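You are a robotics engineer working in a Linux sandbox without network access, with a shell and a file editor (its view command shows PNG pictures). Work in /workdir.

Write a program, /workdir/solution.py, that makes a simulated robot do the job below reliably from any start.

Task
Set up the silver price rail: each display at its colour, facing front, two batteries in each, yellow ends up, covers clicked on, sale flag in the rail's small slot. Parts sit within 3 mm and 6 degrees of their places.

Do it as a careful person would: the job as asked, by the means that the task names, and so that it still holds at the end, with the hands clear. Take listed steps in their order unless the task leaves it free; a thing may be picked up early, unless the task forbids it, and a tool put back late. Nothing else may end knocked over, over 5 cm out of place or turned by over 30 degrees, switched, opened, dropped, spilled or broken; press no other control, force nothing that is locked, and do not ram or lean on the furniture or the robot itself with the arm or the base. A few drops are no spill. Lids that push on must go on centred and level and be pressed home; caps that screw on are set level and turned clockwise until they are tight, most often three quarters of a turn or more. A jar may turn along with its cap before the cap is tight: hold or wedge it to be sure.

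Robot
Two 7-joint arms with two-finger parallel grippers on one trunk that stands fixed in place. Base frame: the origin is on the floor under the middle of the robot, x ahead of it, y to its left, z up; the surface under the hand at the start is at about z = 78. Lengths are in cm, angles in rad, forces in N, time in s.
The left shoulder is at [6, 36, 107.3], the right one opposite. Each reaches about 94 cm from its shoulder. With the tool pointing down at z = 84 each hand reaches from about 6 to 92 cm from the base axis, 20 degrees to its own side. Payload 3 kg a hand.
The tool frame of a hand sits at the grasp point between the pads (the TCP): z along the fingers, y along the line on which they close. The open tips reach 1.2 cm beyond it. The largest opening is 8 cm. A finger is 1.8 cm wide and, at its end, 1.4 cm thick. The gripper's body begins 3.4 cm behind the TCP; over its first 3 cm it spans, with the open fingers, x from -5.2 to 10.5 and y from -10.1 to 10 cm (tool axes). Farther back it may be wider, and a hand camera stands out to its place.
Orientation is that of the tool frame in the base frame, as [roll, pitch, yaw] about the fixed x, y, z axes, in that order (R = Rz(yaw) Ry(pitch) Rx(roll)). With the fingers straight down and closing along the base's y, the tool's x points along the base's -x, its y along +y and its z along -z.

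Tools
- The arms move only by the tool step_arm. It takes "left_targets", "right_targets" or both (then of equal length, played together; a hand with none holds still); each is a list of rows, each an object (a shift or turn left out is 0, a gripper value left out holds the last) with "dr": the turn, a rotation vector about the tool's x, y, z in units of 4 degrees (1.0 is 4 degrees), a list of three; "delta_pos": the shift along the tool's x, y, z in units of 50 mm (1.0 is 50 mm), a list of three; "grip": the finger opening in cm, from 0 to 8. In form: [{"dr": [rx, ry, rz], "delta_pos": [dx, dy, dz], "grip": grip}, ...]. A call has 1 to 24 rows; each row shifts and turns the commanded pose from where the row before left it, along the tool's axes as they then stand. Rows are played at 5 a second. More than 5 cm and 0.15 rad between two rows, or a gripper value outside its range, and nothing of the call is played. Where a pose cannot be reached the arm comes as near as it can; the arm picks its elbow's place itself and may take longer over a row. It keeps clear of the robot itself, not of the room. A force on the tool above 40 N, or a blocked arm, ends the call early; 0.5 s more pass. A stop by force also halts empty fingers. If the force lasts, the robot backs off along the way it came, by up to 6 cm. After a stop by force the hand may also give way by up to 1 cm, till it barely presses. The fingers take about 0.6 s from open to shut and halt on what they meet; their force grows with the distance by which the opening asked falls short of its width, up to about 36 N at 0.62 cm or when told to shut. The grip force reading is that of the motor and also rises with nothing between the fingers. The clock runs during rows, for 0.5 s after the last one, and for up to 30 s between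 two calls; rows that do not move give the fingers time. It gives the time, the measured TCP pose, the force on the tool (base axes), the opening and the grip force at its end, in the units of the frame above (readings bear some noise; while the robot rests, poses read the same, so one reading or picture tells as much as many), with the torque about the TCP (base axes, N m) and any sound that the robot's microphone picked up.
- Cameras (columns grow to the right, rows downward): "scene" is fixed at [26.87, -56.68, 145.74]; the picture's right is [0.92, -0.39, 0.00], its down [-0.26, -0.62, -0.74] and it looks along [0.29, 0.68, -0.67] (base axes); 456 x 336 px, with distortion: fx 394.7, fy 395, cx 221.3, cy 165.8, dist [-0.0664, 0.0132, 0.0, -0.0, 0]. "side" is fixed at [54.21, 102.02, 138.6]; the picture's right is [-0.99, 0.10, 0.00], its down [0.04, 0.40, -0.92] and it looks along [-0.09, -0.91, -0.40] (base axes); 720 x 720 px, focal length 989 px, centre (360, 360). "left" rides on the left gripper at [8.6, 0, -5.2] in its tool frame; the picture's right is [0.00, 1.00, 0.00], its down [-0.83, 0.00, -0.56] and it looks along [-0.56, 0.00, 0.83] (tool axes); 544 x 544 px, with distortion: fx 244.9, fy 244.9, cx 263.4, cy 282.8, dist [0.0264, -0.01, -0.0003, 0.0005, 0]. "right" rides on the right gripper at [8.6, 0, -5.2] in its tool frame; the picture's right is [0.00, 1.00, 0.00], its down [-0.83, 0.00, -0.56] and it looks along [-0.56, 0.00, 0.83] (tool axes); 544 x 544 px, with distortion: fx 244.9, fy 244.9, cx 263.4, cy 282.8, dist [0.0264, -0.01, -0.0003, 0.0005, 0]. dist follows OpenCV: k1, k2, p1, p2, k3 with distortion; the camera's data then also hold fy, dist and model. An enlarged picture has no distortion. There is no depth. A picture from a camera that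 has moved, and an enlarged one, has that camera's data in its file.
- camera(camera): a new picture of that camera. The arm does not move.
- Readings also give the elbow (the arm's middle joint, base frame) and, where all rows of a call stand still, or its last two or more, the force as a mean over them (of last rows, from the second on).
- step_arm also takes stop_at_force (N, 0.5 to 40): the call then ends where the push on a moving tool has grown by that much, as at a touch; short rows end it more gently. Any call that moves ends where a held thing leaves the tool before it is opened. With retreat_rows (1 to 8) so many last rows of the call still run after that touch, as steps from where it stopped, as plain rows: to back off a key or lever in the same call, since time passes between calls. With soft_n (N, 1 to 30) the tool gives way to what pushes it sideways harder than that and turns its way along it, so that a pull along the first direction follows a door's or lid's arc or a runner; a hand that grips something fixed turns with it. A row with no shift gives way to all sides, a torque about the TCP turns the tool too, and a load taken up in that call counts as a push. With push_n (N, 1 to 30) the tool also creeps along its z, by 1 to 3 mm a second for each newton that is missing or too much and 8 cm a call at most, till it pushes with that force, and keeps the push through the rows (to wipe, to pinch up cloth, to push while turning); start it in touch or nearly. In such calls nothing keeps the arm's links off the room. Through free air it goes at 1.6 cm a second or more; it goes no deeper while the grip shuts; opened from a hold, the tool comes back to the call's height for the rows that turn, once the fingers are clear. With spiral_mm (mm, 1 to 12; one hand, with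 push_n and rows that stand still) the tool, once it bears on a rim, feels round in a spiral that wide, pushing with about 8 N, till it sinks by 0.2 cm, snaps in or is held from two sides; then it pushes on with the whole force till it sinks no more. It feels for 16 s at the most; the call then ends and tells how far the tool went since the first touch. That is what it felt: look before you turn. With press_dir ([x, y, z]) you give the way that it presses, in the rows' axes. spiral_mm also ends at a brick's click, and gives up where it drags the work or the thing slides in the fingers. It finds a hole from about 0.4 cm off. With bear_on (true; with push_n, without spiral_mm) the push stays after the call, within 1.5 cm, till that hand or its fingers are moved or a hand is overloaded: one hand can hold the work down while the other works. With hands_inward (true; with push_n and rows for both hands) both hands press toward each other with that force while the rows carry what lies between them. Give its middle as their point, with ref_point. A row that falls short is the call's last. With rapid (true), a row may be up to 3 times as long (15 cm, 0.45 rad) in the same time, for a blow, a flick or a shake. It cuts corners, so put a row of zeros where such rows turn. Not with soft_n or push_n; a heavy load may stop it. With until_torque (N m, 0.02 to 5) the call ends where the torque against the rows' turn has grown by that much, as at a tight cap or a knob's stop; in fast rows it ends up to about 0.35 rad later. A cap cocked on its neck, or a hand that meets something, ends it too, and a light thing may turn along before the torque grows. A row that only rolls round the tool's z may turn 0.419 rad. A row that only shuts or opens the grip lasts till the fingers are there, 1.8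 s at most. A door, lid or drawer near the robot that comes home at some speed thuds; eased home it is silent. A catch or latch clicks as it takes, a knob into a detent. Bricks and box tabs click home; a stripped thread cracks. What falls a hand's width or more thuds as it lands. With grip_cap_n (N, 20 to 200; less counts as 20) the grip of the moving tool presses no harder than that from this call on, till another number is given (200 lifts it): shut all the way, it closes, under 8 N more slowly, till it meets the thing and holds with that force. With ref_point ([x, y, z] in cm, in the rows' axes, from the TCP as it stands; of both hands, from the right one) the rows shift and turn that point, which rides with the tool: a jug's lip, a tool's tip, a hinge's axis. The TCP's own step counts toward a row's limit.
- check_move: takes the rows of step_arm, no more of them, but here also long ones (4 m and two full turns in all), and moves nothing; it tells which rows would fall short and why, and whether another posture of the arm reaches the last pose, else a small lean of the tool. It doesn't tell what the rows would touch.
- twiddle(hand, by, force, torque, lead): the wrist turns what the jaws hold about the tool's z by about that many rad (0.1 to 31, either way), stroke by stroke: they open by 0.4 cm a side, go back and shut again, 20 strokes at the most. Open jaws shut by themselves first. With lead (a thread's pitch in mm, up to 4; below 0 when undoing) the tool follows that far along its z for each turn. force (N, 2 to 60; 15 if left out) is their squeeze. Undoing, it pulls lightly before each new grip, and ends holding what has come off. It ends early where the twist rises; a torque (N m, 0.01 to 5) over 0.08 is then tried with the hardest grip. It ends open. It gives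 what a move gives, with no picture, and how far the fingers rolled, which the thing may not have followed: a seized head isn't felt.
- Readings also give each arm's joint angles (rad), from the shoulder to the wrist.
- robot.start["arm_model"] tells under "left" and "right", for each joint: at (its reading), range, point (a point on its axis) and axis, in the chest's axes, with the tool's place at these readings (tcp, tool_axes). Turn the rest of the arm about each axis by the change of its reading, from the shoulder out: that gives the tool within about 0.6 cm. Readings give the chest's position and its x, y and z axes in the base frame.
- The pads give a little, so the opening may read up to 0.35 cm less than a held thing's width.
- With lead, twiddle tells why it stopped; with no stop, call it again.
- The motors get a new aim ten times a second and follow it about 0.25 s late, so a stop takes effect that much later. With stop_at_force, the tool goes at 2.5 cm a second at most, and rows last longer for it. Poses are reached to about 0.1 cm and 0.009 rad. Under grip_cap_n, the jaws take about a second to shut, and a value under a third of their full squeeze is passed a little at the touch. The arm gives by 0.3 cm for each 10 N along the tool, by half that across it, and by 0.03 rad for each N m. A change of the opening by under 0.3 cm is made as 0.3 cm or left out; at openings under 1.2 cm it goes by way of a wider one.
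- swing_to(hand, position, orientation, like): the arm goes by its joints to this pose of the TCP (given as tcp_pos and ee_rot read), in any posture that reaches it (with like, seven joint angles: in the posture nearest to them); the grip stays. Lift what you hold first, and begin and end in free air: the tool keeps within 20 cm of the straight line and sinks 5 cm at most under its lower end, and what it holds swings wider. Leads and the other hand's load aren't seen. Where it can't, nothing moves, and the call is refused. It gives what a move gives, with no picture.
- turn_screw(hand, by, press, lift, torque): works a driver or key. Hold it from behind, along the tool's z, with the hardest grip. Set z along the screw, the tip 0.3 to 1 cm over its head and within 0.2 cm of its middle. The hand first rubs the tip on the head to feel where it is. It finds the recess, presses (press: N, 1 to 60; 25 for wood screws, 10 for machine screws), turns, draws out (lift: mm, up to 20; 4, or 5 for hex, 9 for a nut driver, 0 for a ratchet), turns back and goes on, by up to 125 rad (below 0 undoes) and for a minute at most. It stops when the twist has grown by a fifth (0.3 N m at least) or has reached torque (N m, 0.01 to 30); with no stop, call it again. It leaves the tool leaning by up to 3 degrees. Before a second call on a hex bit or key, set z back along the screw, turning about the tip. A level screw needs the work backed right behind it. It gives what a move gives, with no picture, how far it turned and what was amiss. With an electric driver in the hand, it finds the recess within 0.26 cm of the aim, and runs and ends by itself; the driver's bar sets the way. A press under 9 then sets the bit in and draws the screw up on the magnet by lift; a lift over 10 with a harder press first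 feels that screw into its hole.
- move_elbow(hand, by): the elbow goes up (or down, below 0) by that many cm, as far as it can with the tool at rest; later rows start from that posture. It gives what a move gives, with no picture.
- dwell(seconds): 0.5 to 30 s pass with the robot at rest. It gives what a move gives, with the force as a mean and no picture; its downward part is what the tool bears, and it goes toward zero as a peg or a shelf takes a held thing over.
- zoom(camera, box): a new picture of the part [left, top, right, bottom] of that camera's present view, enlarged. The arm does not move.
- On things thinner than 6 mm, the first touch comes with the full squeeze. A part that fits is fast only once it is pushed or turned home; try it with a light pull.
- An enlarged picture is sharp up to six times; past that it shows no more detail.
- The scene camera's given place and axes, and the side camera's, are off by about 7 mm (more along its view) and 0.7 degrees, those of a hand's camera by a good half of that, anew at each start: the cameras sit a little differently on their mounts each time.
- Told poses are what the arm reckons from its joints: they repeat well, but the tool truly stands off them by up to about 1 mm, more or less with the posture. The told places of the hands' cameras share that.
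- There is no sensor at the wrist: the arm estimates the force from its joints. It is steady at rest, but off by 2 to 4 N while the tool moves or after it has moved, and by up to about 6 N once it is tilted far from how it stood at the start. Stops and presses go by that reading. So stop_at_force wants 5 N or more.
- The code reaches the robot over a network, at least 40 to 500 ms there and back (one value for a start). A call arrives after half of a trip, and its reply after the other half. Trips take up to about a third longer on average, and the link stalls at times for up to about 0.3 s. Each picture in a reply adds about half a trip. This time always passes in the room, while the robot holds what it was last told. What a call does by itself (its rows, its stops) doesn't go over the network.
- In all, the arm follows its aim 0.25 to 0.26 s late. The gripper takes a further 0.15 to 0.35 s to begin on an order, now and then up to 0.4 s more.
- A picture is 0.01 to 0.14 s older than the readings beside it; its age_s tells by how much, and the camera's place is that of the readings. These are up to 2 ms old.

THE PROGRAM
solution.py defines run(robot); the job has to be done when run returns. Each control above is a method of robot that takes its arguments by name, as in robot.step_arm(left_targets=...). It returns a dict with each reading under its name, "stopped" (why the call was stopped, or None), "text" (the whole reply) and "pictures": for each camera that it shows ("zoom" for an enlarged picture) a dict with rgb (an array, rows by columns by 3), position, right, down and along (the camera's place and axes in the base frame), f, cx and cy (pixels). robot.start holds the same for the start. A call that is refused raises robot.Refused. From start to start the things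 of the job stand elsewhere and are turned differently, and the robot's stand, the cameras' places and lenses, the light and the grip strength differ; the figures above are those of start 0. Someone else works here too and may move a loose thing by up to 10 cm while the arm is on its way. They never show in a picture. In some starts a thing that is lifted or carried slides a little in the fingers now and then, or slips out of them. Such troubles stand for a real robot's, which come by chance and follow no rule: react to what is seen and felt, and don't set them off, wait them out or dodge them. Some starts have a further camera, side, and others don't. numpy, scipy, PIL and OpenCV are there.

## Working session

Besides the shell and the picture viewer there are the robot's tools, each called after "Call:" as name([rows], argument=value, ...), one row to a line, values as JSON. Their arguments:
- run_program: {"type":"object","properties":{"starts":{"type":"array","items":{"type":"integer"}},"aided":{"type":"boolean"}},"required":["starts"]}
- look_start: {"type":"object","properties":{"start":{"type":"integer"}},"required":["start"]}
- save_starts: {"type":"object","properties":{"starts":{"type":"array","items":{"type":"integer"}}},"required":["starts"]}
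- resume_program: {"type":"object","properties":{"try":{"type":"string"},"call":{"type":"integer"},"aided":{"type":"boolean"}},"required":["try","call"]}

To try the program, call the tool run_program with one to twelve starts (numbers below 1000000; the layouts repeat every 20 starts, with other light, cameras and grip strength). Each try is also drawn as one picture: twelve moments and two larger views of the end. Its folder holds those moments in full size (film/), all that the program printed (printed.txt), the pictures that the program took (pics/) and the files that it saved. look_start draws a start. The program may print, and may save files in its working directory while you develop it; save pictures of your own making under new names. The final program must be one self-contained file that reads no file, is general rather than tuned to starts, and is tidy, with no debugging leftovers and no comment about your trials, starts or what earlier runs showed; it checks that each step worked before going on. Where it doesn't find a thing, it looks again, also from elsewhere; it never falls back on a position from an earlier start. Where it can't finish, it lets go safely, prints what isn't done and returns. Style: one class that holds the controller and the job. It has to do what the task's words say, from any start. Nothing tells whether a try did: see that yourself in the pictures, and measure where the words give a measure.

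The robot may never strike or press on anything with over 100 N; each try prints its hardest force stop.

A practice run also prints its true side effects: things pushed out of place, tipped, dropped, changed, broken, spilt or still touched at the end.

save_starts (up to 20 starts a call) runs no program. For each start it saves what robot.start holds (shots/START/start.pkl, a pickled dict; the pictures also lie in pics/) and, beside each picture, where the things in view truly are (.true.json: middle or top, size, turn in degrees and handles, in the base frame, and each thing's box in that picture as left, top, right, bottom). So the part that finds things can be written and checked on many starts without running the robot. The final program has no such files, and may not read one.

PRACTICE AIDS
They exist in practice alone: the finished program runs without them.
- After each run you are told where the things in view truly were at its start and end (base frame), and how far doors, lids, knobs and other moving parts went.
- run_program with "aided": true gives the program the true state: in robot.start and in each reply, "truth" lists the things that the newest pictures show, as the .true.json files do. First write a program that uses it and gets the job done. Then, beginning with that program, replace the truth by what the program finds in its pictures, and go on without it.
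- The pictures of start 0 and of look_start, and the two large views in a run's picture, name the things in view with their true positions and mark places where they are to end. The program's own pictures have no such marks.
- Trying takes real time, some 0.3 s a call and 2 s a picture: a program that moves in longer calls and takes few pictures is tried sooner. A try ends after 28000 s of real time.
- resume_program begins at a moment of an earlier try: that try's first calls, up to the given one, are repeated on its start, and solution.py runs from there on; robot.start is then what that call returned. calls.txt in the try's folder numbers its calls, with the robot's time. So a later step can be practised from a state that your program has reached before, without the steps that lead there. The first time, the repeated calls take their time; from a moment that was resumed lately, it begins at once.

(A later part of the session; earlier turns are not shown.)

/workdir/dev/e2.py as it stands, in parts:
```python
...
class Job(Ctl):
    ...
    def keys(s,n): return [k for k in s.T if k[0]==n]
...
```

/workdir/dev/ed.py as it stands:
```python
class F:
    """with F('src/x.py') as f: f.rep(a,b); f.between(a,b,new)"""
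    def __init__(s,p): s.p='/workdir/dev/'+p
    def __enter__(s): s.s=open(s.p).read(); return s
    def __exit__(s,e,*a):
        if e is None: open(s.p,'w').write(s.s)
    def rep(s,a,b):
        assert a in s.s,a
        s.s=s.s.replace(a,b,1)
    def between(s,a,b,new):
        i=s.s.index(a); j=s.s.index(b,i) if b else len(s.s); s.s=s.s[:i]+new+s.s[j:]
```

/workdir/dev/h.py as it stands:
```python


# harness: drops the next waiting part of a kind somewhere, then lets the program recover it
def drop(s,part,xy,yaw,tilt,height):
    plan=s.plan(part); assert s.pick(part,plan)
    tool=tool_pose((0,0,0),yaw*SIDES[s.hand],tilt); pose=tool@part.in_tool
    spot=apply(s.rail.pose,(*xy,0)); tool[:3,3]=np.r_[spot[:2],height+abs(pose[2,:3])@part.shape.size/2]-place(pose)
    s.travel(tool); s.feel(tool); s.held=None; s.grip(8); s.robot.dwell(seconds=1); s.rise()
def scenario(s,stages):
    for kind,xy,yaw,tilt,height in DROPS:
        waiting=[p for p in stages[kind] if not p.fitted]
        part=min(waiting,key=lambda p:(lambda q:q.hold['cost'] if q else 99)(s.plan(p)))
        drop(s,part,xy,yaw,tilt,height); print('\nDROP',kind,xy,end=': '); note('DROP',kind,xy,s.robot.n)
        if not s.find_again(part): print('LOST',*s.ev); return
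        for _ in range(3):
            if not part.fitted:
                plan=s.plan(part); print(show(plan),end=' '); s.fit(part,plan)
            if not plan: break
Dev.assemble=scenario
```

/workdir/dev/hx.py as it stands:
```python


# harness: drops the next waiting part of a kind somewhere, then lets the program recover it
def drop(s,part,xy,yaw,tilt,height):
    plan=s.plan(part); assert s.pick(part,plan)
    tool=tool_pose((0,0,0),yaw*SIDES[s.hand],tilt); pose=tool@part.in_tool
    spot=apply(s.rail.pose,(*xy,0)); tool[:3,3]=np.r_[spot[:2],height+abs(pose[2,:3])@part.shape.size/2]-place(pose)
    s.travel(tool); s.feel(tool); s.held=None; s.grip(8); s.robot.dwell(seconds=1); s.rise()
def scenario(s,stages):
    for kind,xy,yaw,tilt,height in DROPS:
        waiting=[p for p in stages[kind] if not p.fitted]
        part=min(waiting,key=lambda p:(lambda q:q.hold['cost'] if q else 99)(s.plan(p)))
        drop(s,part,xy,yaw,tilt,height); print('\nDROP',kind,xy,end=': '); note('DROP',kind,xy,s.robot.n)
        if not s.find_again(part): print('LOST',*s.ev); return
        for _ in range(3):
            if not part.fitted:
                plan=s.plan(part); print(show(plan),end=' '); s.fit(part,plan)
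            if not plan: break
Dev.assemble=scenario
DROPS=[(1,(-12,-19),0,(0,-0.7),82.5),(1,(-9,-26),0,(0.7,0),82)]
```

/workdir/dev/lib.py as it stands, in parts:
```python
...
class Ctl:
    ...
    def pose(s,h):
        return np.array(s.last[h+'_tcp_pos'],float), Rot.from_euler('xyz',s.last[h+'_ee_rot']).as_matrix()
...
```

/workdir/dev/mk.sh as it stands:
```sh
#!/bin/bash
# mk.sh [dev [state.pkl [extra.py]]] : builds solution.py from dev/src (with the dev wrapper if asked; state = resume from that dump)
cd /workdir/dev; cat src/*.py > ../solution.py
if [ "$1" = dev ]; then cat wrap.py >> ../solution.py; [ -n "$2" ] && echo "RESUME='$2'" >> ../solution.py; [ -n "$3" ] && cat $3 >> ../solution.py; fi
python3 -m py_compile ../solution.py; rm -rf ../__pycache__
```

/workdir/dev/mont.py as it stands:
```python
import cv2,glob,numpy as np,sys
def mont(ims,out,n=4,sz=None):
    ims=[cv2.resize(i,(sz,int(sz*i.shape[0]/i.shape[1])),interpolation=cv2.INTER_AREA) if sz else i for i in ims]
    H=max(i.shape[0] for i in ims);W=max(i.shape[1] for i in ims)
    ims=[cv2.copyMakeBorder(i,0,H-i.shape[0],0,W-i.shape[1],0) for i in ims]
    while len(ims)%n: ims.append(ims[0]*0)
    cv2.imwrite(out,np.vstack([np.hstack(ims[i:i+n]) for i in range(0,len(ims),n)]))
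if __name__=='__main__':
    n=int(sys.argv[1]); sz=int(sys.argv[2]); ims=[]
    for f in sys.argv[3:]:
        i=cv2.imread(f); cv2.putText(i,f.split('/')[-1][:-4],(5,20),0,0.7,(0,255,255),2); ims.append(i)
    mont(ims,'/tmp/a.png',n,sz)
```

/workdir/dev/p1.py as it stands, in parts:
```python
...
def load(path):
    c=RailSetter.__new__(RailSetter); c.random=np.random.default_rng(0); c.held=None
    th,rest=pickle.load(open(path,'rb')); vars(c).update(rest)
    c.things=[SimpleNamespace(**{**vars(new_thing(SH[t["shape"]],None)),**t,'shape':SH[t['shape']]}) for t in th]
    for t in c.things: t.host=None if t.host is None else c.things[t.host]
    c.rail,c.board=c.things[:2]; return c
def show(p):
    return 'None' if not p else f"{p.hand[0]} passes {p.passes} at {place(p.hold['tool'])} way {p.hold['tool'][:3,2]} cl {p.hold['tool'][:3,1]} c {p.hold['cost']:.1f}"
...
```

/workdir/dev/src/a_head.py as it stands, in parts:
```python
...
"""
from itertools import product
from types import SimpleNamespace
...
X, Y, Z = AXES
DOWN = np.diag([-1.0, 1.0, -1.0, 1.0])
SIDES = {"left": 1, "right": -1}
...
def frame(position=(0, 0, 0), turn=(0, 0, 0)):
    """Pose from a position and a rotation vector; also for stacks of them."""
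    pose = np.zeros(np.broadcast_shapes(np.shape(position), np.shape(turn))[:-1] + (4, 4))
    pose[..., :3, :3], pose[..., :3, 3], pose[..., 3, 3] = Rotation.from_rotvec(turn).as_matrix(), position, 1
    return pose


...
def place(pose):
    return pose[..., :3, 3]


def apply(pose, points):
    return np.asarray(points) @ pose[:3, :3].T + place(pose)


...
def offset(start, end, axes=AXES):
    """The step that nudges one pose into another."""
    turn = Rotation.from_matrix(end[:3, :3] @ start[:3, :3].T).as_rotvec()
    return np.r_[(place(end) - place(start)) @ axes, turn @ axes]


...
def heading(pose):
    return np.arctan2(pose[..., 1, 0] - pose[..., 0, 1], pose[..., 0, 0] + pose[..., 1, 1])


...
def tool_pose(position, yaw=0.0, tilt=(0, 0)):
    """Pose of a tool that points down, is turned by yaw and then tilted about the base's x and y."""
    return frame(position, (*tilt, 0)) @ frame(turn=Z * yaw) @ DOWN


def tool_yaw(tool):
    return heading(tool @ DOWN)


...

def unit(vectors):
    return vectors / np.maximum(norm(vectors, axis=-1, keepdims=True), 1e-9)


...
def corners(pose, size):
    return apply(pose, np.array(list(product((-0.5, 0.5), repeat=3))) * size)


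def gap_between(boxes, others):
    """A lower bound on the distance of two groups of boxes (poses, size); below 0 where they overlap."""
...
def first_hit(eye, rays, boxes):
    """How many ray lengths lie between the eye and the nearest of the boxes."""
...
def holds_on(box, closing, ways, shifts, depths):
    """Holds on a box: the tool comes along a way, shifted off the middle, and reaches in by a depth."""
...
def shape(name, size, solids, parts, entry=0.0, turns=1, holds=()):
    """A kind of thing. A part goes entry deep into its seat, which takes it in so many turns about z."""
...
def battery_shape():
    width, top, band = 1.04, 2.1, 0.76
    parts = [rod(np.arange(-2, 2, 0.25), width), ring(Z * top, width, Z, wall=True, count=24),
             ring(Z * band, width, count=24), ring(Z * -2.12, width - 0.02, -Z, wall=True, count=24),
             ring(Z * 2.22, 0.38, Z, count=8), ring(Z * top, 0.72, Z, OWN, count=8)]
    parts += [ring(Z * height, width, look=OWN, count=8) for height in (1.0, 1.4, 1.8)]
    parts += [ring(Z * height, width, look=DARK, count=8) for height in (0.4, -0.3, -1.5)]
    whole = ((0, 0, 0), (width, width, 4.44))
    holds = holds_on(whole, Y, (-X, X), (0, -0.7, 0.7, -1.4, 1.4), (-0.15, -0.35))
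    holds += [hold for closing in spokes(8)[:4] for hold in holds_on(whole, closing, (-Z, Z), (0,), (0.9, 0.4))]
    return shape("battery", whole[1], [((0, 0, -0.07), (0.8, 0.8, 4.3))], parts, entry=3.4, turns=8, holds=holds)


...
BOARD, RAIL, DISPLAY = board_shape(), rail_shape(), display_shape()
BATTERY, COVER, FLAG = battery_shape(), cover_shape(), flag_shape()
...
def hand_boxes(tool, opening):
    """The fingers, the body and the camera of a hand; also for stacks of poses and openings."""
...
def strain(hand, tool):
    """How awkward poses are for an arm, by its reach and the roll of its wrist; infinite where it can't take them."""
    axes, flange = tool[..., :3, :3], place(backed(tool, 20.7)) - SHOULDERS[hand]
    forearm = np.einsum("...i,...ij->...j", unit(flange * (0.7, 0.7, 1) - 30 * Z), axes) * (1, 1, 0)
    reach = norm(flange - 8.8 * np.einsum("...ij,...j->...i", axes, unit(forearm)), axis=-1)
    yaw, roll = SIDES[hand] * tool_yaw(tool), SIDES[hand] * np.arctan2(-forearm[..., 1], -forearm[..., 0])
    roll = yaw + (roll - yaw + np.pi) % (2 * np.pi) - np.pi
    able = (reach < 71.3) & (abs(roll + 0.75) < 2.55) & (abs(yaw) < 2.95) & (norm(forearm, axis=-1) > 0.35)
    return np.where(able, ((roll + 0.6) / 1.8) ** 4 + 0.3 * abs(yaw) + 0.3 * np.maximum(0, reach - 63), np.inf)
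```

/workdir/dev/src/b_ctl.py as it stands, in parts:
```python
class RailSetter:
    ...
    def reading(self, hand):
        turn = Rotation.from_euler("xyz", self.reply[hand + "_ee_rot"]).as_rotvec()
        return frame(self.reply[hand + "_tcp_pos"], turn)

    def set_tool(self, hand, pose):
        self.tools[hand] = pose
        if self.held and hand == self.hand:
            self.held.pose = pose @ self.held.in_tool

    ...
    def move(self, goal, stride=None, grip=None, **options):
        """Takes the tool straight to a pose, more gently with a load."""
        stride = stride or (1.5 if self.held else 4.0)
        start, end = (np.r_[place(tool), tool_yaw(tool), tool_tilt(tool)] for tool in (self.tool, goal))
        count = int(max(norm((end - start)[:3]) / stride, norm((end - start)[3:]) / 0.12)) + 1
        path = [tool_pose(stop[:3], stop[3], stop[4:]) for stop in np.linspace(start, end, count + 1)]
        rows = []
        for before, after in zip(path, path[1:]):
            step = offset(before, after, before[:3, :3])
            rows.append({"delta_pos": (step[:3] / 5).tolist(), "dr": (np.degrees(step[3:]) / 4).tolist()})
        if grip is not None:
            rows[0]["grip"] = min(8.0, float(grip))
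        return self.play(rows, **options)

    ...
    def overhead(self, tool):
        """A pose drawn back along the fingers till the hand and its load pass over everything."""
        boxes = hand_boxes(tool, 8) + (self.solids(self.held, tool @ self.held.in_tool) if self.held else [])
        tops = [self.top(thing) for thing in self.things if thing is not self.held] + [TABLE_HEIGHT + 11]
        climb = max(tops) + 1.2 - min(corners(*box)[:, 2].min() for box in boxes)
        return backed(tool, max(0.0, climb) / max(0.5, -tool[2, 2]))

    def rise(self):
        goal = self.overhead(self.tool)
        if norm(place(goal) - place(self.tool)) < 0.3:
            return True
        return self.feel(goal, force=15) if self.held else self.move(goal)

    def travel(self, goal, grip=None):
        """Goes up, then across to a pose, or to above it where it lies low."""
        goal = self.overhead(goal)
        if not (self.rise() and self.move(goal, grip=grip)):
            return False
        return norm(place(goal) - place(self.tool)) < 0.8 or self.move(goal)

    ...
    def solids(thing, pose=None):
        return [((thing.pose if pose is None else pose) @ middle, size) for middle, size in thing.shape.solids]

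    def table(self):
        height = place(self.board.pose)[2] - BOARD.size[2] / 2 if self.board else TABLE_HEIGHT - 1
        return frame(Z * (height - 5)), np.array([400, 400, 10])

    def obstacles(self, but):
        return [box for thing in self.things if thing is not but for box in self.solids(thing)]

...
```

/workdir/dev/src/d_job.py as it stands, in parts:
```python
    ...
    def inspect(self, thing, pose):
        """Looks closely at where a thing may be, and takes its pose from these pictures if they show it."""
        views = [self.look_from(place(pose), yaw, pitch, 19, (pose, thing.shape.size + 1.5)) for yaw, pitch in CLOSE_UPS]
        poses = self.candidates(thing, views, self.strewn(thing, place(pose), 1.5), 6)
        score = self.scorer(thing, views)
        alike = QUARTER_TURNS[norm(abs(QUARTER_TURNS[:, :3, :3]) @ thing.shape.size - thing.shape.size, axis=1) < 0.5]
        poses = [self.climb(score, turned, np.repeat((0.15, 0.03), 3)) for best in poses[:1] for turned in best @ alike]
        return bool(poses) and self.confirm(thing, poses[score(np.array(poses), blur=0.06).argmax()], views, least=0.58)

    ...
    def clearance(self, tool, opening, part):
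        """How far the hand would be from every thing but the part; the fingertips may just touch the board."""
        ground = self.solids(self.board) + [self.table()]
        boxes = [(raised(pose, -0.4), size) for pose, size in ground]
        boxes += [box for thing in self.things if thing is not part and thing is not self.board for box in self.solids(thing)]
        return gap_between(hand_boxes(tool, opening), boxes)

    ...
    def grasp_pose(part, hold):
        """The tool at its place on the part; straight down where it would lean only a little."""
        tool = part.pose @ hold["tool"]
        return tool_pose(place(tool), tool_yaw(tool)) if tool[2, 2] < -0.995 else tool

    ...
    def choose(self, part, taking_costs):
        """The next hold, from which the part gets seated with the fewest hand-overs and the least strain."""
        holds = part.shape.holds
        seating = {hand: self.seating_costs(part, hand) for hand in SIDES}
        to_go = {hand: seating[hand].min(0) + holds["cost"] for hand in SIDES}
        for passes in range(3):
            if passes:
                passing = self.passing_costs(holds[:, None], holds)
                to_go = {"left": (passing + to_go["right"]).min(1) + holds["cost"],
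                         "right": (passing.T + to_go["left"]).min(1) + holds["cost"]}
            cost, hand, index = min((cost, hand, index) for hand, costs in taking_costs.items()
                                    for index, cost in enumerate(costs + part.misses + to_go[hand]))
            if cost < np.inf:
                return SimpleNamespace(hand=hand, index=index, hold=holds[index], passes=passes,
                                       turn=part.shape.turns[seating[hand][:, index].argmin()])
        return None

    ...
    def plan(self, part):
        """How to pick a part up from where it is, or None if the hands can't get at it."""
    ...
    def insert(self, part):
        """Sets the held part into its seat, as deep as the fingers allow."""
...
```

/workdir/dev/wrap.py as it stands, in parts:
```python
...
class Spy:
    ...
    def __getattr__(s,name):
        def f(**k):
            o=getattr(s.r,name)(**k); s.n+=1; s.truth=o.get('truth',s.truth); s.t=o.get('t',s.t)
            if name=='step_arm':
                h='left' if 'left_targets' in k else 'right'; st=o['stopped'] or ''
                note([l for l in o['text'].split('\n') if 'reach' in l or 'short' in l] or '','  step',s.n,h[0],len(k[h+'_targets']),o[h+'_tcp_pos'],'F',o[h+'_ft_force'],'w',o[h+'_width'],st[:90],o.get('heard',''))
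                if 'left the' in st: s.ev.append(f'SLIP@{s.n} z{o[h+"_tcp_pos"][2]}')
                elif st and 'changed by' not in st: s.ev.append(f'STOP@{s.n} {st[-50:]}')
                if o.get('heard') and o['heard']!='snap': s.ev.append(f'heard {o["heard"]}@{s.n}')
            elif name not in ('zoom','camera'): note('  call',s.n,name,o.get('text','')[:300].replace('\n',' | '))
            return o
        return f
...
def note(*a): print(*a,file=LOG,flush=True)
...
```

```bash
cd /workdir/dev; grep "  M" ../runs/025_start3/log.txt | cut -c1-130; ls ../runs/025_start3/state*; cat > /tmp/q.py <<'EOF'
import sys; sys.path.insert(0,'/workdir/dev')
from p1 import *
c=load('/workdir/runs/025_start3/state_24.pkl')
t=[t for t in c.things if t.shape is BATTERY and t.pose[2,2]<0.5][0]
print(t.pose, place(c.board.pose))
H=t.shape.holds; tools=np.array([c.grasp_pose(t,h) for h in H])
cl=c.clearance(tools,H['width']+1,t)
for i in np.flatnonzero(tools[:,2,2]<-0.65): print(i,place(H['tool'][i]),'%.2f'%cl[i],strain('left',tools[i]),strain('right',tools[i]),[ (o.shape.name,round(float(gap_between(hand_boxes(tools[i],2.04),c.solids(o))),2)) for o in c.things if o is not t and gap_between(hand_boxes(tools[i],2.04),c.solids(o))<0.15])
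EOF
python3 /tmp/q.py
```

```text
   M0 battery  [2] r 0.91 moved [ 0.04 -0.05 -0.03  0.23  0.19 -0.05] err [ 0.09  0.03 -0.07  0.    0.3   0.  ] 
   M1 battery  [4] r 0.88 moved [-0.   -0.02  0.   -0.03  0.02 -0.02] err [ 0.09  0.01 -0.07  0.    0.29  0.  ] 
   M2 battery  [20, 22, 24] r 0.82 moved [-0.01  0.   -0.   -0.17  0.04  0.37] err [ 0.01  0.06  0.01  0.   90.35 90.  ] 
   M3 battery  [30, 32, 34] r 0.81 moved [-0.01 -0.    0.03 -1.88 -0.31  0.06] err [-0.02  0.07  0.01  0.   90.27 90.  ] 
   M4 battery  [36] r 0.92 moved [-0.02  0.02 -0.02 -0.07  0.17 -0.  ] err [ 0.04  0.11 -0.03  0.    0.19  0.  ] 
   M5 battery  [38] r 0.89 moved [ 0.   -0.   -0.01  0.09  0.09 -0.01] err [ 0.04  0.1  -0.04  0.    0.27  0.  ] 
   M6 battery  [94, 96, 98] r 0.59 moved [ 0.01 -0.01 -0.01  0.92  0.59 -0.35] err [ 13.82  19.53   6.35   0.   166.52  90.  ] 
   M7 battery  [100] r 0.50 FAIL 
   M8 battery  [106, 108, 110] r 0.59 moved [-0.02  0.01  0.02 -1.09  0.07 -0.15] err [ 16.65  27.75  -3.     0.   138.35   0.  ] 
   M9 battery  [116, 118, 120] r 0.64 moved [-0.04 -0.01 -0.02 -0.12  0.58  1.47] err [ 13.22  19.63   5.41   0.   120.53  90.  ] 
../runs/025_start3/state_110.pkl
../runs/025_start3/state_24.pkl
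../runs/025_start3/state_98.pkl
[[  0.01   0.    -1.    44.11]
 [  0.    -1.    -0.   -17.84]
 [ -1.     0.    -0.01  81.71]
 [  0.     0.     0.     1.  ]] [50.32 -3.44 79.51]
20 [-0.67  0.    0.  ] -0.43 inf inf [('parts board', 0.06), ('battery', -0.43)]
21 [-0.67  0.    0.  ] -0.43 0.5605563184695012 0.11324984697787906 [('parts board', 0.06), ('battery', -0.43)]
22 [-0.87  0.    0.  ] -0.35 inf inf [('battery', -0.35)]
23 [-0.87  0.    0.  ] -0.35 0.560577925886588 0.11325516041455881 [('battery', -0.35)]
24 [-0.67  0.    0.7 ] -0.56 inf inf [('parts board', 0.06), ('battery', -0.56)]
25 [-0.67  0.    0.7 ] -0.56 0.5732184876389836 0.11639776417800948 [('parts board', 0.06), ('battery', -0.56)]
26 [-0.87  0.    0.7 ] -0.36 inf inf [('battery', -0.36)]
27 [-0.87  0.    0.7 ] -0.36 0.5732407299175376 0.1164033546453941 [('battery', -0.36)]
28 [-0.67  0.   -0.7 ] 0.27 inf inf [('parts board', 0.07)]
29 [-0.67  0.   -0.7 ] 0.27 0.5482553547527567 0.11025669625663935 [('parts board', 0.07)]
30 [-0.87  0.   -0.7 ] 0.27 inf inf []
31 [-0.87  0.   -0.7 ] 0.27 0.5482763461714677 0.11026175054106184 []
32 [-0.67  0.    1.4 ] -0.56 inf inf [('parts board', 0.05), ('battery', -0.56)]
33 [-0.67  0.    1.4 ] -0.56 0.5862528914734187 0.11971120367553759 [('parts board', 0.05), ('battery', -0.56)]
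34 [-0.87  0.    1.4 ] -0.36 inf inf [('battery', -0.36)]
35 [-0.87  0.    1.4 ] -0.36 0.5862757879419919 0.11971709056561787 [('battery', -0.36)]
36 [-0.67  0.   -1.4 ] 0.47 inf inf [('parts board', 0.07)]
37 [-0.67  0.   -1.4 ] 0.47 0.5363048362059932 0.10740839089001032 [('parts board', 0.07)]
38 [-0.87  0.   -1.4 ] 0.67 inf inf []
39 [-0.87  0.   -1.4 ] 0.67 0.5363252300238559 0.10741320252132826 []
```

```bash
cd /workdir/dev; python3 - <<'EOF'
from ed import F
with F('src/a_head.py') as f:
    f.between('def tool_yaw(','def unit(','''def wrapped(angle, middle):
    return middle + (angle - middle + np.pi) % (2 * np.pi) - np.pi


def tool_yaw(tool, hand="left"):
    """The yaw of a tool, within the span through which the wrist of that hand can turn."""
    return wrapped(heading(tool @ DOWN), -1.15 * SIDES[hand])


def tool_tilt(tool):
    return offset(tool_pose(place(tool), tool_yaw(tool)), tool)[3:5]


''')
    f.between('    yaw, roll = SIDES','    return np.where(able','''    yaw = SIDES[hand] * tool_yaw(tool, hand)
    roll = wrapped(SIDES[hand] * np.arctan2(-forearm[..., 1], -forearm[..., 0]), yaw)
    able = (reach < 71.3) & (abs(roll + 0.75) < 2.55) & (abs(yaw + 1.15) < 3) & (norm(forearm, axis=-1) > 0.35)
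''')
with F('src/b_ctl.py') as f:
    f.rep('tool_yaw(tool), tool_tilt(tool)]','tool_yaw(tool, self.hand), tool_tilt(tool)]')
with F('src/d_job.py') as f:
    f.rep('for passes in range(3)','for passes in range(4)')
    f.rep('least=0.58','least=0.68')
EOF
cat >> /tmp/q.py <<'EOF'
t0=time.time(); print(show(c.plan(t)),time.time()-t0)
EOF
python3 /tmp/q.py | tail -1
cat > p2.py <<'EOF'
# how often is there a plan for a part lying anywhere on flat ground? p2.py state kind
from p1 import *
import collections
from mont import mont
c=load(sys.argv[1]); kind=(DISPLAY,BATTERY,COVER,FLAG)[int(sys.argv[2])]; t=next(t for t in c.things if t.shape is kind and not t.fitted)
rng=np.random.default_rng(1); st=collections.Counter(); im=np.full((700,500,3),255,np.uint8)
P=lambda p:tuple(((apply(inv(c.rail.pose),p)[:2]*(1,-1)+(25,32))*10).astype(int).tolist())
for o in c.things:
    if o is not t:
        for b in c.solids(o): cv2.polylines(im,[cv2.convexHull(np.array([P(p) for p in corners(*b)]))],True,(150,150,150))
lie={0:[(0,1.5708,0),(0,-1.5708,0)],1:[(0,1.5708,0)],2:[(0,1.5708,0),(0,3.1416,0),(0,-1.5708,0)],3:[(0,1.5708,0)]}[int(sys.argv[2])]
while sum(st.values())<int(sys.argv[3]):
    p=apply(c.rail.pose,(rng.uniform(-18,8),rng.uniform(-30,24),0)); pose=frame(p,Z*rng.uniform(-np.pi,np.pi))@frame(turn=lie[rng.integers(len(lie))])
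    sky=p+1000*Z; B=c.obstacles(t)+[c.table()]; g=sky[2]-1000*first_hit(sky,-1000*Z[None],B)[0]
    pose[2,3]=g+abs(pose[2,:3])@kind.size/2
    if g>82 or gap_between(c.solids(t,pose),B)<-0.1: continue
    t.pose=pose; pl=c.plan(t); st[pl.passes if pl else None]+=1
    a=np.argmax(kind.size); e=pose[:3,a]*kind.size[a]/2
    cv2.line(im,P(place(pose)-e),P(place(pose)+e),(0,0,255) if not pl else [(0,160,0),(0,160,0),(255,0,0),(0,0,0)][pl.passes],2)
print(kind.name,dict(st)); cv2.imwrite('/tmp/p%s.png'%sys.argv[2],im)
EOF
R=../runs/021_start3; (python3 p2.py $R/state_60.pkl 0 60; python3 p2.py $R/state_154.pkl 1 150) & python3 p2.py $R/state_263.pkl 2 80; python3 p2.py $R/state_312.pkl 3 80; wait; python3 mont.py 4 450 /tmp/p[0-3].png
```

```text
r passes 1 at [-0.67  0.   -1.4 ] way [1. 0. 0.] cl [0. 1. 0.] c 1.4 0.19848155975341797
cover {2: 41, None: 22, 1: 17}
display {2: 39, None: 19, 3: 2}
sale flag {1: 59, None: 13, 2: 8}
battery {2: 16, None: 88, 3: 2, 1: 44}
```

View /tmp/a.png

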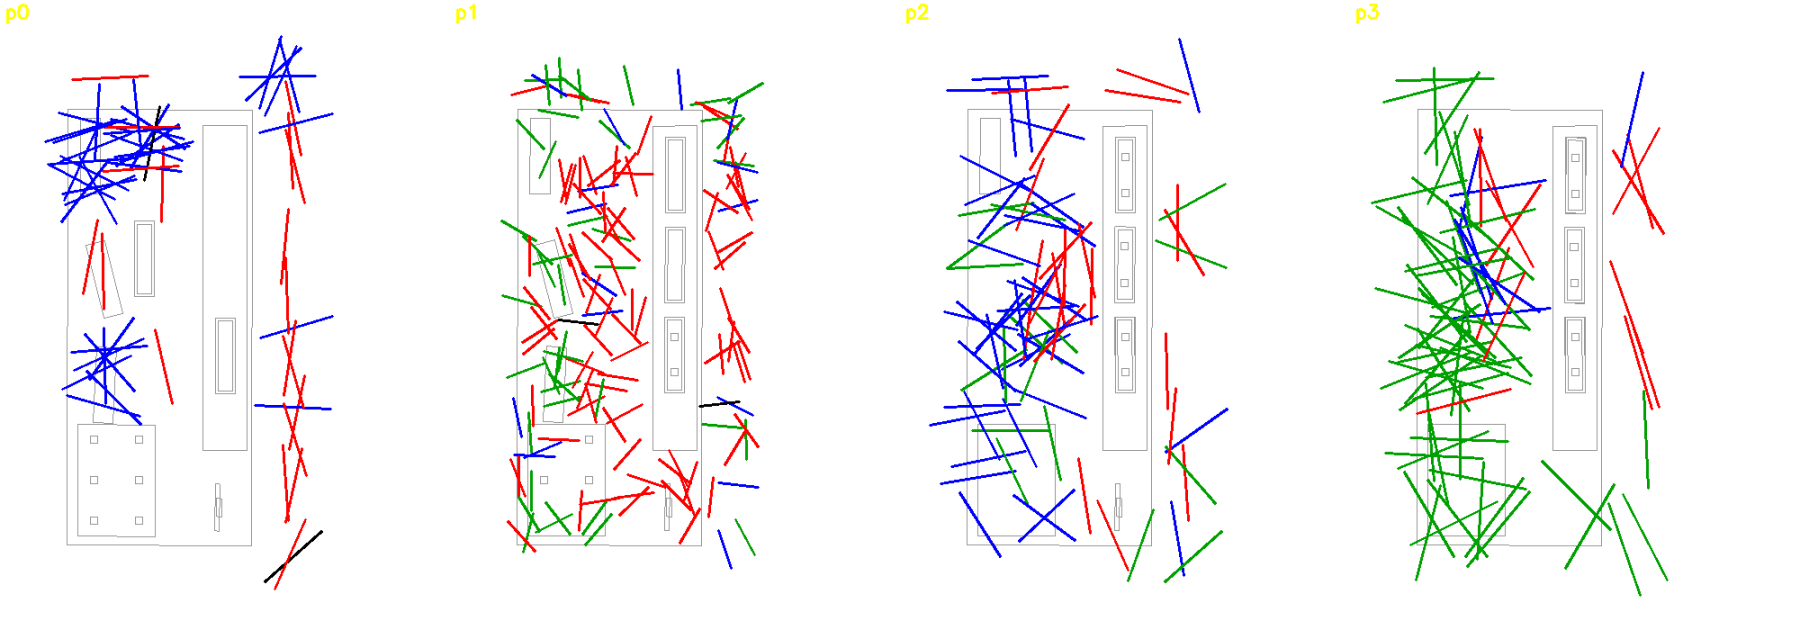

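```bash
cd /workdir/dev; python3 - <<'EOF'
from ed import F
with F('src/a_head.py') as f:
    f.rep('''(0, -0.7, 0.7, -1.4, 1.4), (-0.15, -0.35))
''','''(0, -0.7, 0.7, -1.4, 1.4), (-0.15, -0.35))
    holds += holds_on(whole, Z, (-X, X), (0, -0.5, 0.5), (-0.15, -0.35))
''')
EOF
python3 p2.py ../runs/021_start3/state_154.pkl 1 150
cat h.py > hx.py; echo "DROPS=[(1,(-12,-19),0,(0,-0.7),82.5),(1,(-5.5,-8),0,(0,0.7),79.5)]" >> hx.py
./mk.sh dev /workdir/runs/021_start3/state_108.pkl hx.py
```

```text
battery {2: 32, 3: 8, None: 66, 1: 44}
```

Call:
resume_program(try="021_start3", call=108, aided=true)

```text
start 3: the program ran to its end; ended at 310 s after 67 calls; force stops 0; side effects: none; picture: runs/026_start3/film.png
truly, at the start (base frame, cm): price display middle [48.5, 4.1, 82.0], turned -90.0 degrees; battery middle [48.0, -16.0, 81.9], turned -90.0 degrees; battery middle [48.0, -20.5, 81.9], turned -90.0 degrees; price display middle [48.5, -7.3, 82.0], turned -90.0 degrees; battery middle [48.0, -25.0, 81.9], turned -90.0 degrees; battery middle [43.0, -16.0, 81.9], turned -90.0 degrees; price display middle [48.5, 15.5, 82.0], turned -90.0 degrees; battery middle [43.0, -20.5, 81.9], turned -90.0 degrees; battery middle [43.0, -25.0, 81.9], turned -90.0 degrees; sale flag middle [56.8, -23.5, 83.6], turned -90.0 degrees; battery cover middle [44.1, 1.8, 80.4], turned 104.0 degrees; battery cover middle [44.2, -9.9, 80.4], turned 87.0 degrees; battery cover middle [42.5, 15.5, 80.4], turned -90.0 degrees; spray bottle trigger middle [84.8, 2.0, 100.5], turned to -0.0 degrees (shut 0.0, open 20.0); delivery note middle [69.4, -20.0, 78.0], turned -95.0 degrees; crumpled paper middle [68.1, -5.6, 79.6]
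truly, at the end (base frame, cm): price display middle [57.5, 13.5, 84.4], turned -90.0 degrees; battery middle [48.0, -16.0, 81.9], turned -90.0 degrees; battery middle [48.0, -20.5, 81.9], turned -90.0 degrees; price display middle [57.5, 3.5, 84.4], turned -90.0 degrees; battery middle [48.0, -25.0, 81.9], turned -90.0 degrees; battery middle [57.5, 15.5, 86.6], turned -46.0 degrees; price display middle [57.5, -6.5, 84.4], turned -90.0 degrees; battery middle [43.0, -20.5, 81.9], turned -90.0 degrees; battery middle [43.0, -25.0, 81.9], turned -90.0 degrees; sale flag middle [56.8, -23.5, 83.6], turned -90.0 degrees; battery cover middle [44.1, 1.8, 80.4], turned 104.0 degrees; battery cover middle [44.2, -9.9, 80.4], turned 87.0 degrees; battery cover middle [42.5, 15.5, 80.4], turned -90.0 degrees
truly, parts that move: spray bottle trigger turns from 0 (shut) to 20 (open) degrees: -0 at the start, -0 to -0 on the way, -0 at the end

DROP 1 (-12, -19): r passes 1 at [-0.67  0.   -1.4 ] way [1. 0. 0.] cl [0. 1. 0.] c 1.4 bL1 refind battery@12 True [ 44.12 -17.87  81.64] up-0.01 e[ 0.02  0.13 -0.06  0.   90.31 90.  ] pass@31 ok; Stopped: . Not fitted: sale flag, battery, battery, battery, battery, battery, cover, cover, cover.
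nograsp@65 real 213 cpu 23 pics 19
```

```bash
cd /workdir/runs/026_start3; sed -n '22,200p' log.txt | cut -c1-170; python3 ../../dev/mont.py 4 400 $(ls pics/*.png | grep -v 000_ | sed -n '9,20p')
```

```text
FIT battery [ 44.12 -17.87  81.64] call 24 r passes 1 at [-0.67  0.   -1.4 ] way [1. 0. 0.] cl [0. 1. 0.] c 1.4
   step 25 r 10 [45.4, -17.89, 91.44] F [-0.6, 1.6, -0.1] w 3.0  
   M3 battery  [26] r 0.90 moved [-0.07 -0.04 -0.07  0.12  0.19  0.03] err [-0.05  0.09 -0.13  0.   90.12 90.  ] 
   step 27 r 2 [45.32, -17.97, 83.79] F [0.1, 1.8, -0.4] w 3.0  
   M4 battery  [28] r 0.89 moved [ 0.08 -0.    0.1   0.27 -0.24  0.07] err [ 0.03  0.09 -0.02  0.   90.35 90.  ] 
   step 29 r 3 [45.38, -17.95, 82.45] F [-2.2, 1.3, 1.8] w 3.0 stopped in row 3 (right hand): the force on the tool changed by as much as was asked; the  
   step 30 r 1 [45.39, -17.94, 82.44] F [-2.2, 1.2, 1.8] w 0.9  
   step 31 r 18 [45.43, -17.98, 91.44] F [-0.8, -0.6, -2.0] w 0.9  
   M5 battery HELD [32] r 0.79 moved [-0.01  0.02 -0.05 -0.01  0.37  0.13] err [ 0.18  0.1   0.04  0.   90.7  90.  ] [-1.27 -0.01  0.72]
NEXT l passes 0 at [0.   0.   1.32] way [-0. -0. -1.] cl [-0. -1. -0.] c 0.0
   step 33 r 15 [50.15, -4.87, 103.1] F [-3.1, 2.4, 0.2] w 0.9  
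   step 34 l 15 [50.14, 11.72, 118.27] F [0.1, 0.3, -0.6] w 2.27  
   step 35 l 4 [50.09, 2.51, 109.22] F [1.0, -0.4, -0.2] w 2.27  
   M6 battery  [36] r 0.86 moved [ 0.06 -0.04 -0.09  1.07  0.06 -0.05] err [ 0.12 -0.11 -0.09  0.   44.45 45.  ] 
   step 37 l 2 [50.25, -0.69, 106.3] F [-0.1, 1.0, -0.4] w 2.27  
   M7 battery  [38] r 0.86 moved [-0.01 -0.04  0.    0.28  0.02 -0.12] err [ 0.11 -0.14 -0.09  0.   44.18 45.  ] 
   step 39 l 6 [50.19, -2.69, 104.32] F [0.6, -0.2, -0.1] w 2.27  
   step 40 l 1 [50.17, -2.6, 104.33] F [-0.6, 0.1, -0.2] w 1.05  
   step 41 r 1 [50.14, -4.85, 103.09] F [-2.2, 1.9, 0.6] w 2.1  
   step 42 r 8 [50.15, -14.86, 112.99] F [-1.6, 3.8, -0.7] w 2.1  
   step 43 r 1 [50.17, -14.82, 112.94] F [-1.5, 3.6, -0.3] w 2.1  
   step 44 r 15 [36.04, -46.04, 109.89] F [0.0, 2.6, -0.4] w 2.1  
   step 45 l 17 [57.57, 18.48, 93.71] F [0.2, -1.2, -1.7] w 1.05  
   M8 battery HELD [46] r 0.88 moved [ 0.02  0.   -0.05  0.13 -0.84  0.01] err [ 0.11  0.07 -0.11  0.    1.02  1.  ] [-0.02  0.04  1.27]
   M9 display  [46] r 0.82 moved [ 0.01  0.03  0.03 -0.12  0.05  0.01] err [ 0.06  0.07 -0.09  0.15  0.16  0.  ] 
   step 47 l 2 [57.54, 15.65, 93.57] F [0.8, 1.0, -1.0] w 1.05  
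   step 48 l 1 [57.5, 15.45, 93.27] F [0.9, 0.2, -0.3] w 1.05  
   step 49 l 2 [57.62, 15.57, 92.44] F [1.3, -0.1, -0.2] w 1.05  
   M10 battery HELD [50] r 0.88 moved [ 0.    0.   -0.    0.    0.11  0.01] err [ 0.05  0.09 -0.1   0.    0.48  1.  ] [-0.02  0.04  1.26]
   M11 display  [46, 50] r 0.83 moved [ 0.01 -0.   -0.02 -0.05 -0.09 -0.04] err [ 0.07  0.07 -0.11  0.11  0.15  0.  ] 
   step 51 l 2 [57.54, 15.58, 91.57] F [1.8, 0.1, 0.1] w 1.05  
   M12 battery HELD [52] r 0.86 moved [ 0.01  0.    0.   -0.05  0.66  0.01] err [ 0.07 -0.02 -0.09  0.    0.63  0.  ] [-0.01  0.04  1.27]
   M13 display  [46, 52] r 0.84 moved [ 0.01 -0.02 -0.03  0.02  0.29 -0.03] err [ 0.08  0.05 -0.14  0.07  0.35  0.  ] 
   step 53 l 6 [57.56, 15.52, 89.06] F [-0.2, 0.5, 0.7] w 1.05  
   M14 battery HELD [54] r 0.83 moved [ 0.02 -0.   -0.01  0.07 -0.15  0.  ] err [ 0.07  0.07 -0.05  0.    0.48  0.  ] [0.01 0.04 1.26]
   step 55 l 1 [57.56, 15.52, 89.07] F [0.0, 0.5, 0.7] w 2.06  
   step 56 l 1 [57.68, 15.59, 92.45] F [0.5, -0.3, -2.0] w 2.06  
   M15 battery  [57] r 0.77 moved [-0.03  0.01  0.02  0.14 -0.01  0.02] err [ 0.07  0.06 -0.1   0.    0.14  0.  ] 
FIT END True 1 ['refind battery@12 True [ 44.12 -17.87  81.64] up-0.01 e[ 0.02  0.13 -0.06  0.   90.31 90.  ]', 'pass@31 ok']
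['left hand out of reach, approached as far as the arm can: row 12 (row 12: joint 1 at its end (1 is at the shoulder); short by 2.0 cm and 0.087 rad)']   step 58 l 14 [49
['left hand out of reach, approached as far as the arm can: row 1 (row 1: joint 1 at its end (1 is at the shoulder); short by 2.2 cm and 0.105 rad)']   step 59 l 3 [49.95
   M16 battery  [60] r 0.84 moved [-0.06 -0.   -0.08 -0.05 -0.06 -0.22] err [-0.    0.08 -0.09  0.    0.07  0.  ] 
['left hand out of reach, approached as far as the arm can: row 1 (row 1: joint 1 at its end (1 is at the shoulder); short by 2.9 cm and 0.105 rad)']   step 61 l 3 [49.95
   M17 battery  [62] r 0.87 moved [-0.   -0.05 -0.03  0.1   0.05 -0.15] err [-0.01  0.03 -0.12  0.    0.05  0.  ] 
['left hand out of reach, approached as far as the arm can: row 2 (row 2: joint 1 at its end (1 is at the shoulder); short by 0.6 cm and 0.017 rad)']   step 63 l 22 [49.9
   step 64 l 1 [49.95, -9.69, 91.13] F [1.0, 0.2, 0.4] w 0.0  
   step 65 l 1 [49.95, -9.69, 91.13] F [1.0, 0.2, 0.3] w 3.0  
   step 66 l 3 [49.94, -9.66, 101.98] F [0.5, -0.5, -1.1] w 3.0  
   step 67 l 15 [36.07, 45.86, 110.15] F [0.7, 0.7, -1.5] w 3.0  
```

View /tmp/a.png

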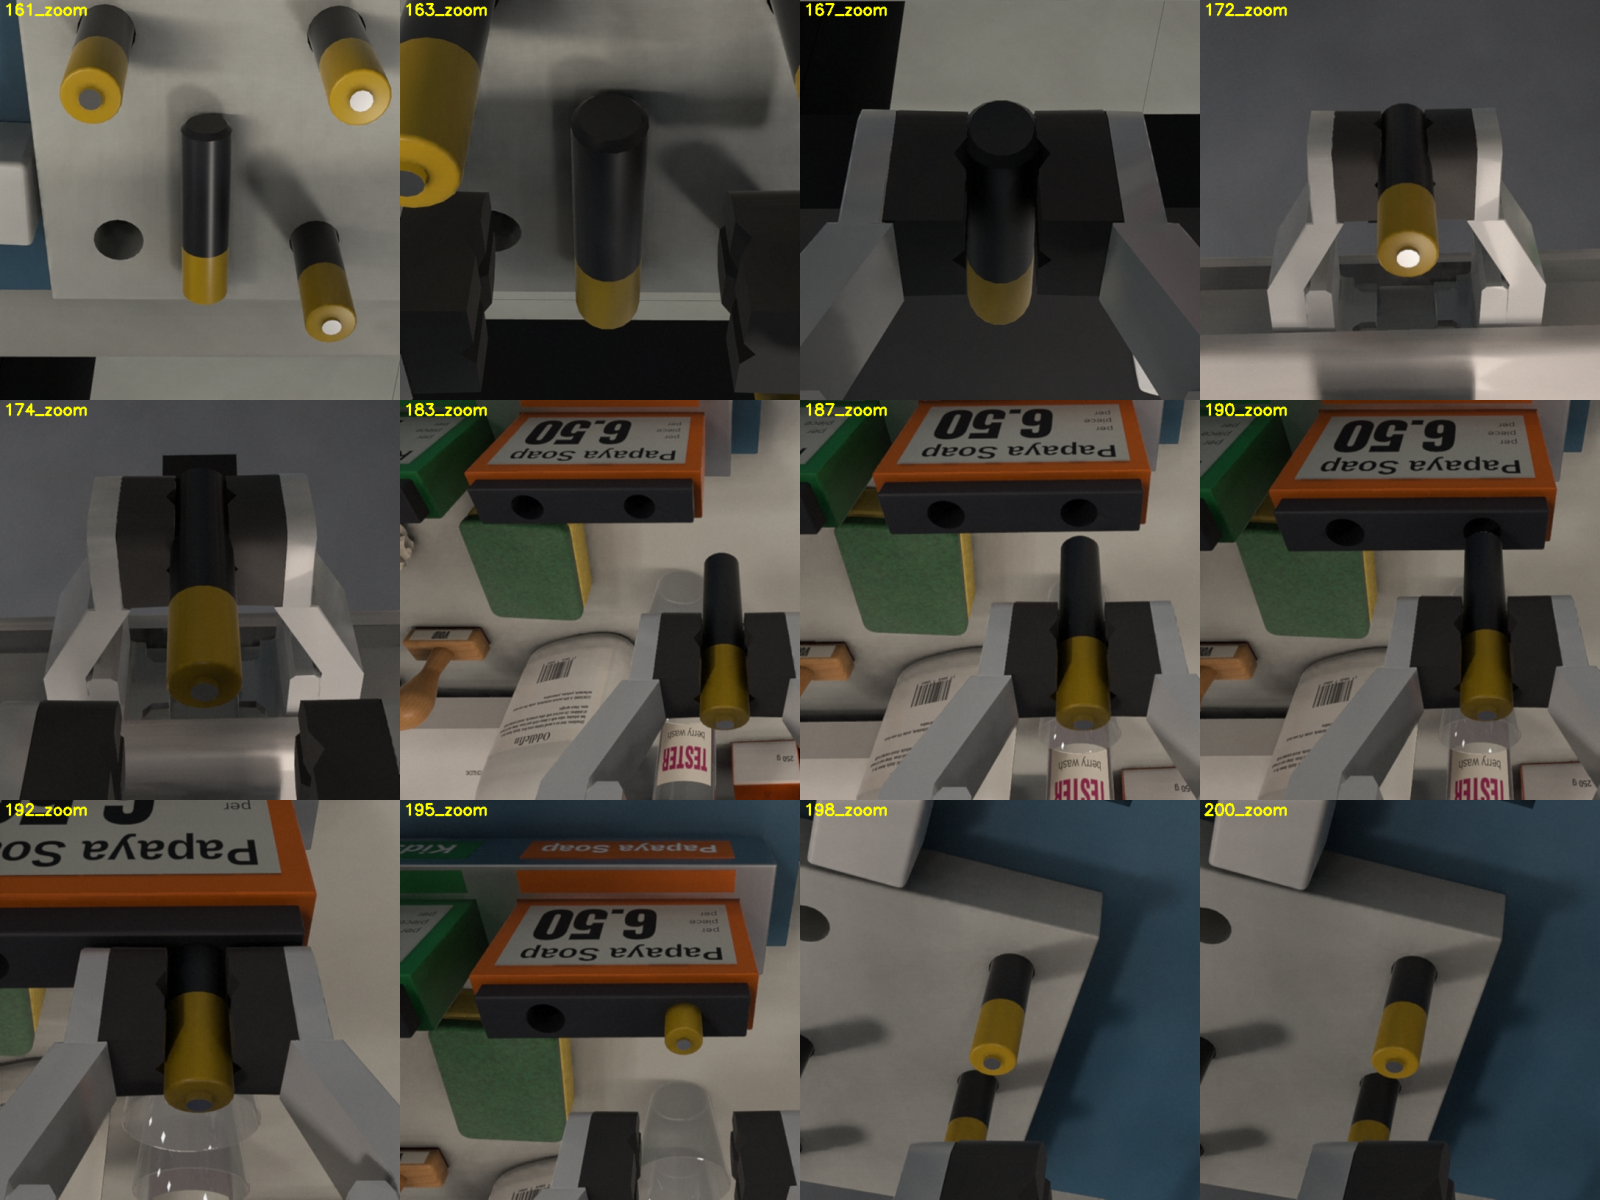

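```bash
cd /workdir; python3 - <<'EOF'
import pickle,numpy as np
np.set_printoptions(precision=2,suppress=True,linewidth=200)
s=pickle.load(open('shots/0/start.pkl','rb'))
for h in ('left','right'):
    m=s['arm_model'][h]; print(m.keys() if isinstance(m,dict) else type(m))
    for k,v in m.items():
        if k=='joints':
            for j in v: print('  ',j)
        else: print(k,v)
for i in range(20):
    s=pickle.load(open(f'shots/{i}/start.pkl','rb')); print(i,np.array(s['left_joint angles']),np.array(s['right_joint angles']),s['left_tcp_pos'],s['right_tcp_pos']) if i<5 else 0
EOF
grep -c "out of reach" runs/021*/log.txt; grep -h -o "(row [0-9]*: [a-z0-9 ]*" runs/021*/log.txt runs/018*/log.txt | sed 's/(row [0-9]*: //' | sort | uniq -c
```

```text
dict_keys(['at', 'range', 'point', 'axis', 'slides', 'tcp', 'tool_axes'])
at [0.12182, -0.33336, 0.13125, 2.40175, 0.04957, 1.06936, 0.22218]
range [[-2.86234, 2.86234], [-1.72788, 1.72788], [-2.86234, 2.86234], [0.10472, 3.03687], [-2.86234, 2.86234], [-0.57596, 3.12414], [-3.64774, 2.07694]]
point [[6.0, 36.0, 0.0], [6.0, 36.0, 0.0], [-4.26, 37.26, 29.86], [3.28, 35.25, 32.54], [39.91, 26.55, 21.37], [39.91, 26.55, 21.37], [48.51, 24.6, 10.68]]
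axis [[0.0, 0.0, -1.0], [0.1215, 0.9926, 0.0], [0.3248, -0.0398, -0.9449], [0.2432, 0.969, 0.0428], [-0.8561, 0.1937, 0.4792], [0.2203, 0.9754, -0.0007], [-0.0015, 0.001, 1.0]]
slides [False, False, False, False, False, False, False]
tcp [48.53, 24.59, 0.68]
tool_axes [[-1.0, -0.0002, -0.0015], [-0.0002, 1.0, -0.001], [0.0015, -0.001, -1.0]]
dict_keys(['at', 'range', 'point', 'axis', 'slides', 'tcp', 'tool_axes'])
at [0.16808, 0.09146, 0.09146, 1.92004, -0.00977, 1.1308, 0.26389]
range [[-2.86234, 2.86234], [-1.72788, 1.72788], [-2.86234, 2.86234], [0.10472, 3.03687], [-2.86234, 2.86234], [-0.57596, 3.12414], [-3.64774, 2.07694]]
point [[6.0, -36.0, 0.0], [6.0, -36.0, 0.0], [8.84, -35.52, 31.47], [16.78, -33.41, 30.72], [53.74, -23.53, 21.82], [53.74, -23.53, 21.82], [62.24, -21.24, 11.11]]
axis [[0.0, 0.0, 1.0], [-0.1673, 0.9859, 0.0], [0.09, 0.0153, 0.9958], [-0.2563, 0.9666, 0.0083], [0.8735, 0.2353, -0.4262], [-0.2603, 0.9655, -0.0005], [-0.0001, -0.0005, -1.0]]
slides [False, False, False, False, False, False, False]
tcp [62.23, -21.25, 1.11]
tool_axes [[-1.0, 0.0005, 0.0001], [0.0005, 1.0, -0.0005], [-0.0001, -0.0005, -1.0]]
0 [ 0.12 -0.33  0.13  2.4   0.05  1.07  0.22] [ 0.17  0.09  0.09  1.92 -0.01  1.13  0.26] [48.54, 24.57, 107.99] [62.22, -21.26, 108.4]
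1 [-0.07 -0.71  0.08  2.8   0.05  1.05 -0.04] [ 0.41  0.34  0.08  1.43 -0.03  1.37  0.49] [37.91, 35.87, 103.94] [65.17, -5.78, 113.97]
2 [ 0.   -0.28  0.08  2.2   0.02  1.22  0.07] [ 0.78  0.01 -0.27  2.06  0.    1.07  0.51] [52.84, 31.86, 113.9] [53.96, -9.33, 107.03]
3 [ 0.09 -0.14  0.08  2.05  0.01  1.23  0.16] [ 0.18  0.04  0.09  1.83 -0.    1.27  0.26] [56.72, 27.29, 114.14] [61.49, -21.29, 114.31]
4 [-0.02 -0.09 -0.01  2.09  0.    1.15 -0.03] [ 0.36  0.04  0.08  2.1  -0.    1.    0.44] [58.48, 37.51, 110.59] [55.9, -12.72, 104.35]
runs/021_start14/log.txt:15
runs/021_start3/log.txt:0
runs/021_start7/log.txt:16
runs/021_start8/log.txt:0
     31 the arm is stretched
```

```bash
cd /workdir/dev; python3 - <<'EOF'
from ed import F
with F('wrap.py') as f:
    f.rep("""note([l for l in o['text'].split('\\n') if 'reach' in l or 'short' in l] or '','  step'""","""far=[l[l.find('(row'):] for l in o['text'].split('\\n') if 'reach' in l or 'short' in l]
                if far and 'stretched' not in far[0]: s.ev.append(f'LIMIT@{s.n} {far[0][:40]}')
                note('  step'""")
    f.rep("""st[:90],o.get('heard',''))""","""'q',np.array(o[h+'_joint angles']).round(1),st[20:70],o.get('heard',''),*far)""")
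    f.rep("""o.get('text','')[:300].replace('\\n',' | '))""","""np.array(o.get(k.get('hand','left')+'_joint angles',0)),o.get('stopped')); s.ev.append(f'{name}@{s.n}')""")
with F('src/b_ctl.py') as f:
    f.rep('''    def travel(self, goal, grip=None):
        """Goes up, then across to a pose, or to above it where it lies low."""
        goal = self.overhead(goal)
        if not (self.rise() and self.move(goal, grip=grip)):
            return False
''','''    def unwind(self):
        """Swings an arm whose shoulder has wound up back into its plain posture, high above the table."""
        joints = self.reply[self.hand + "_joint angles"]
        if max(abs(joints[0]), abs(joints[2])) < 2.0:
            return
        self.move(tool_pose((50, 30 * SIDES[self.hand], 110), tool_yaw(self.tool)))
        with suppress(self.robot.Refused):
            self.reply = self.robot.swing_to(hand=self.hand, position=self.reply[self.hand + "_tcp_pos"],
                                             orientation=self.reply[self.hand + "_ee_rot"],
                                             like=[0, 0, 0, 2.2, 0, 1.1, joints[6]])
            self.set_tool(self.hand, self.reading(self.hand))

    def travel(self, goal, grip=None):
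        """Goes up, then across to a pose, or to above it where it lies low."""
        goal = self.overhead(goal)
        if not self.rise():
            return False
        self.unwind()
        if not self.move(goal, grip=grip):
            return False
''')
with F('src/a_head.py') as f:
    f.rep('from itertools','from contextlib import suppress\nfrom itertools')
EOF
cat h.py > hx.py; echo "DROPS=[(1,(-12,-19),0,(0,-0.7),82.5),(1,(-5.5,-8),0,(0,0.7),79.5),(1,(-14,-3),0,(0.7,0),81.5)]" >> hx.py
./mk.sh dev /workdir/runs/021_start3/state_108.pkl hx.py
```

```text
(no output)
```

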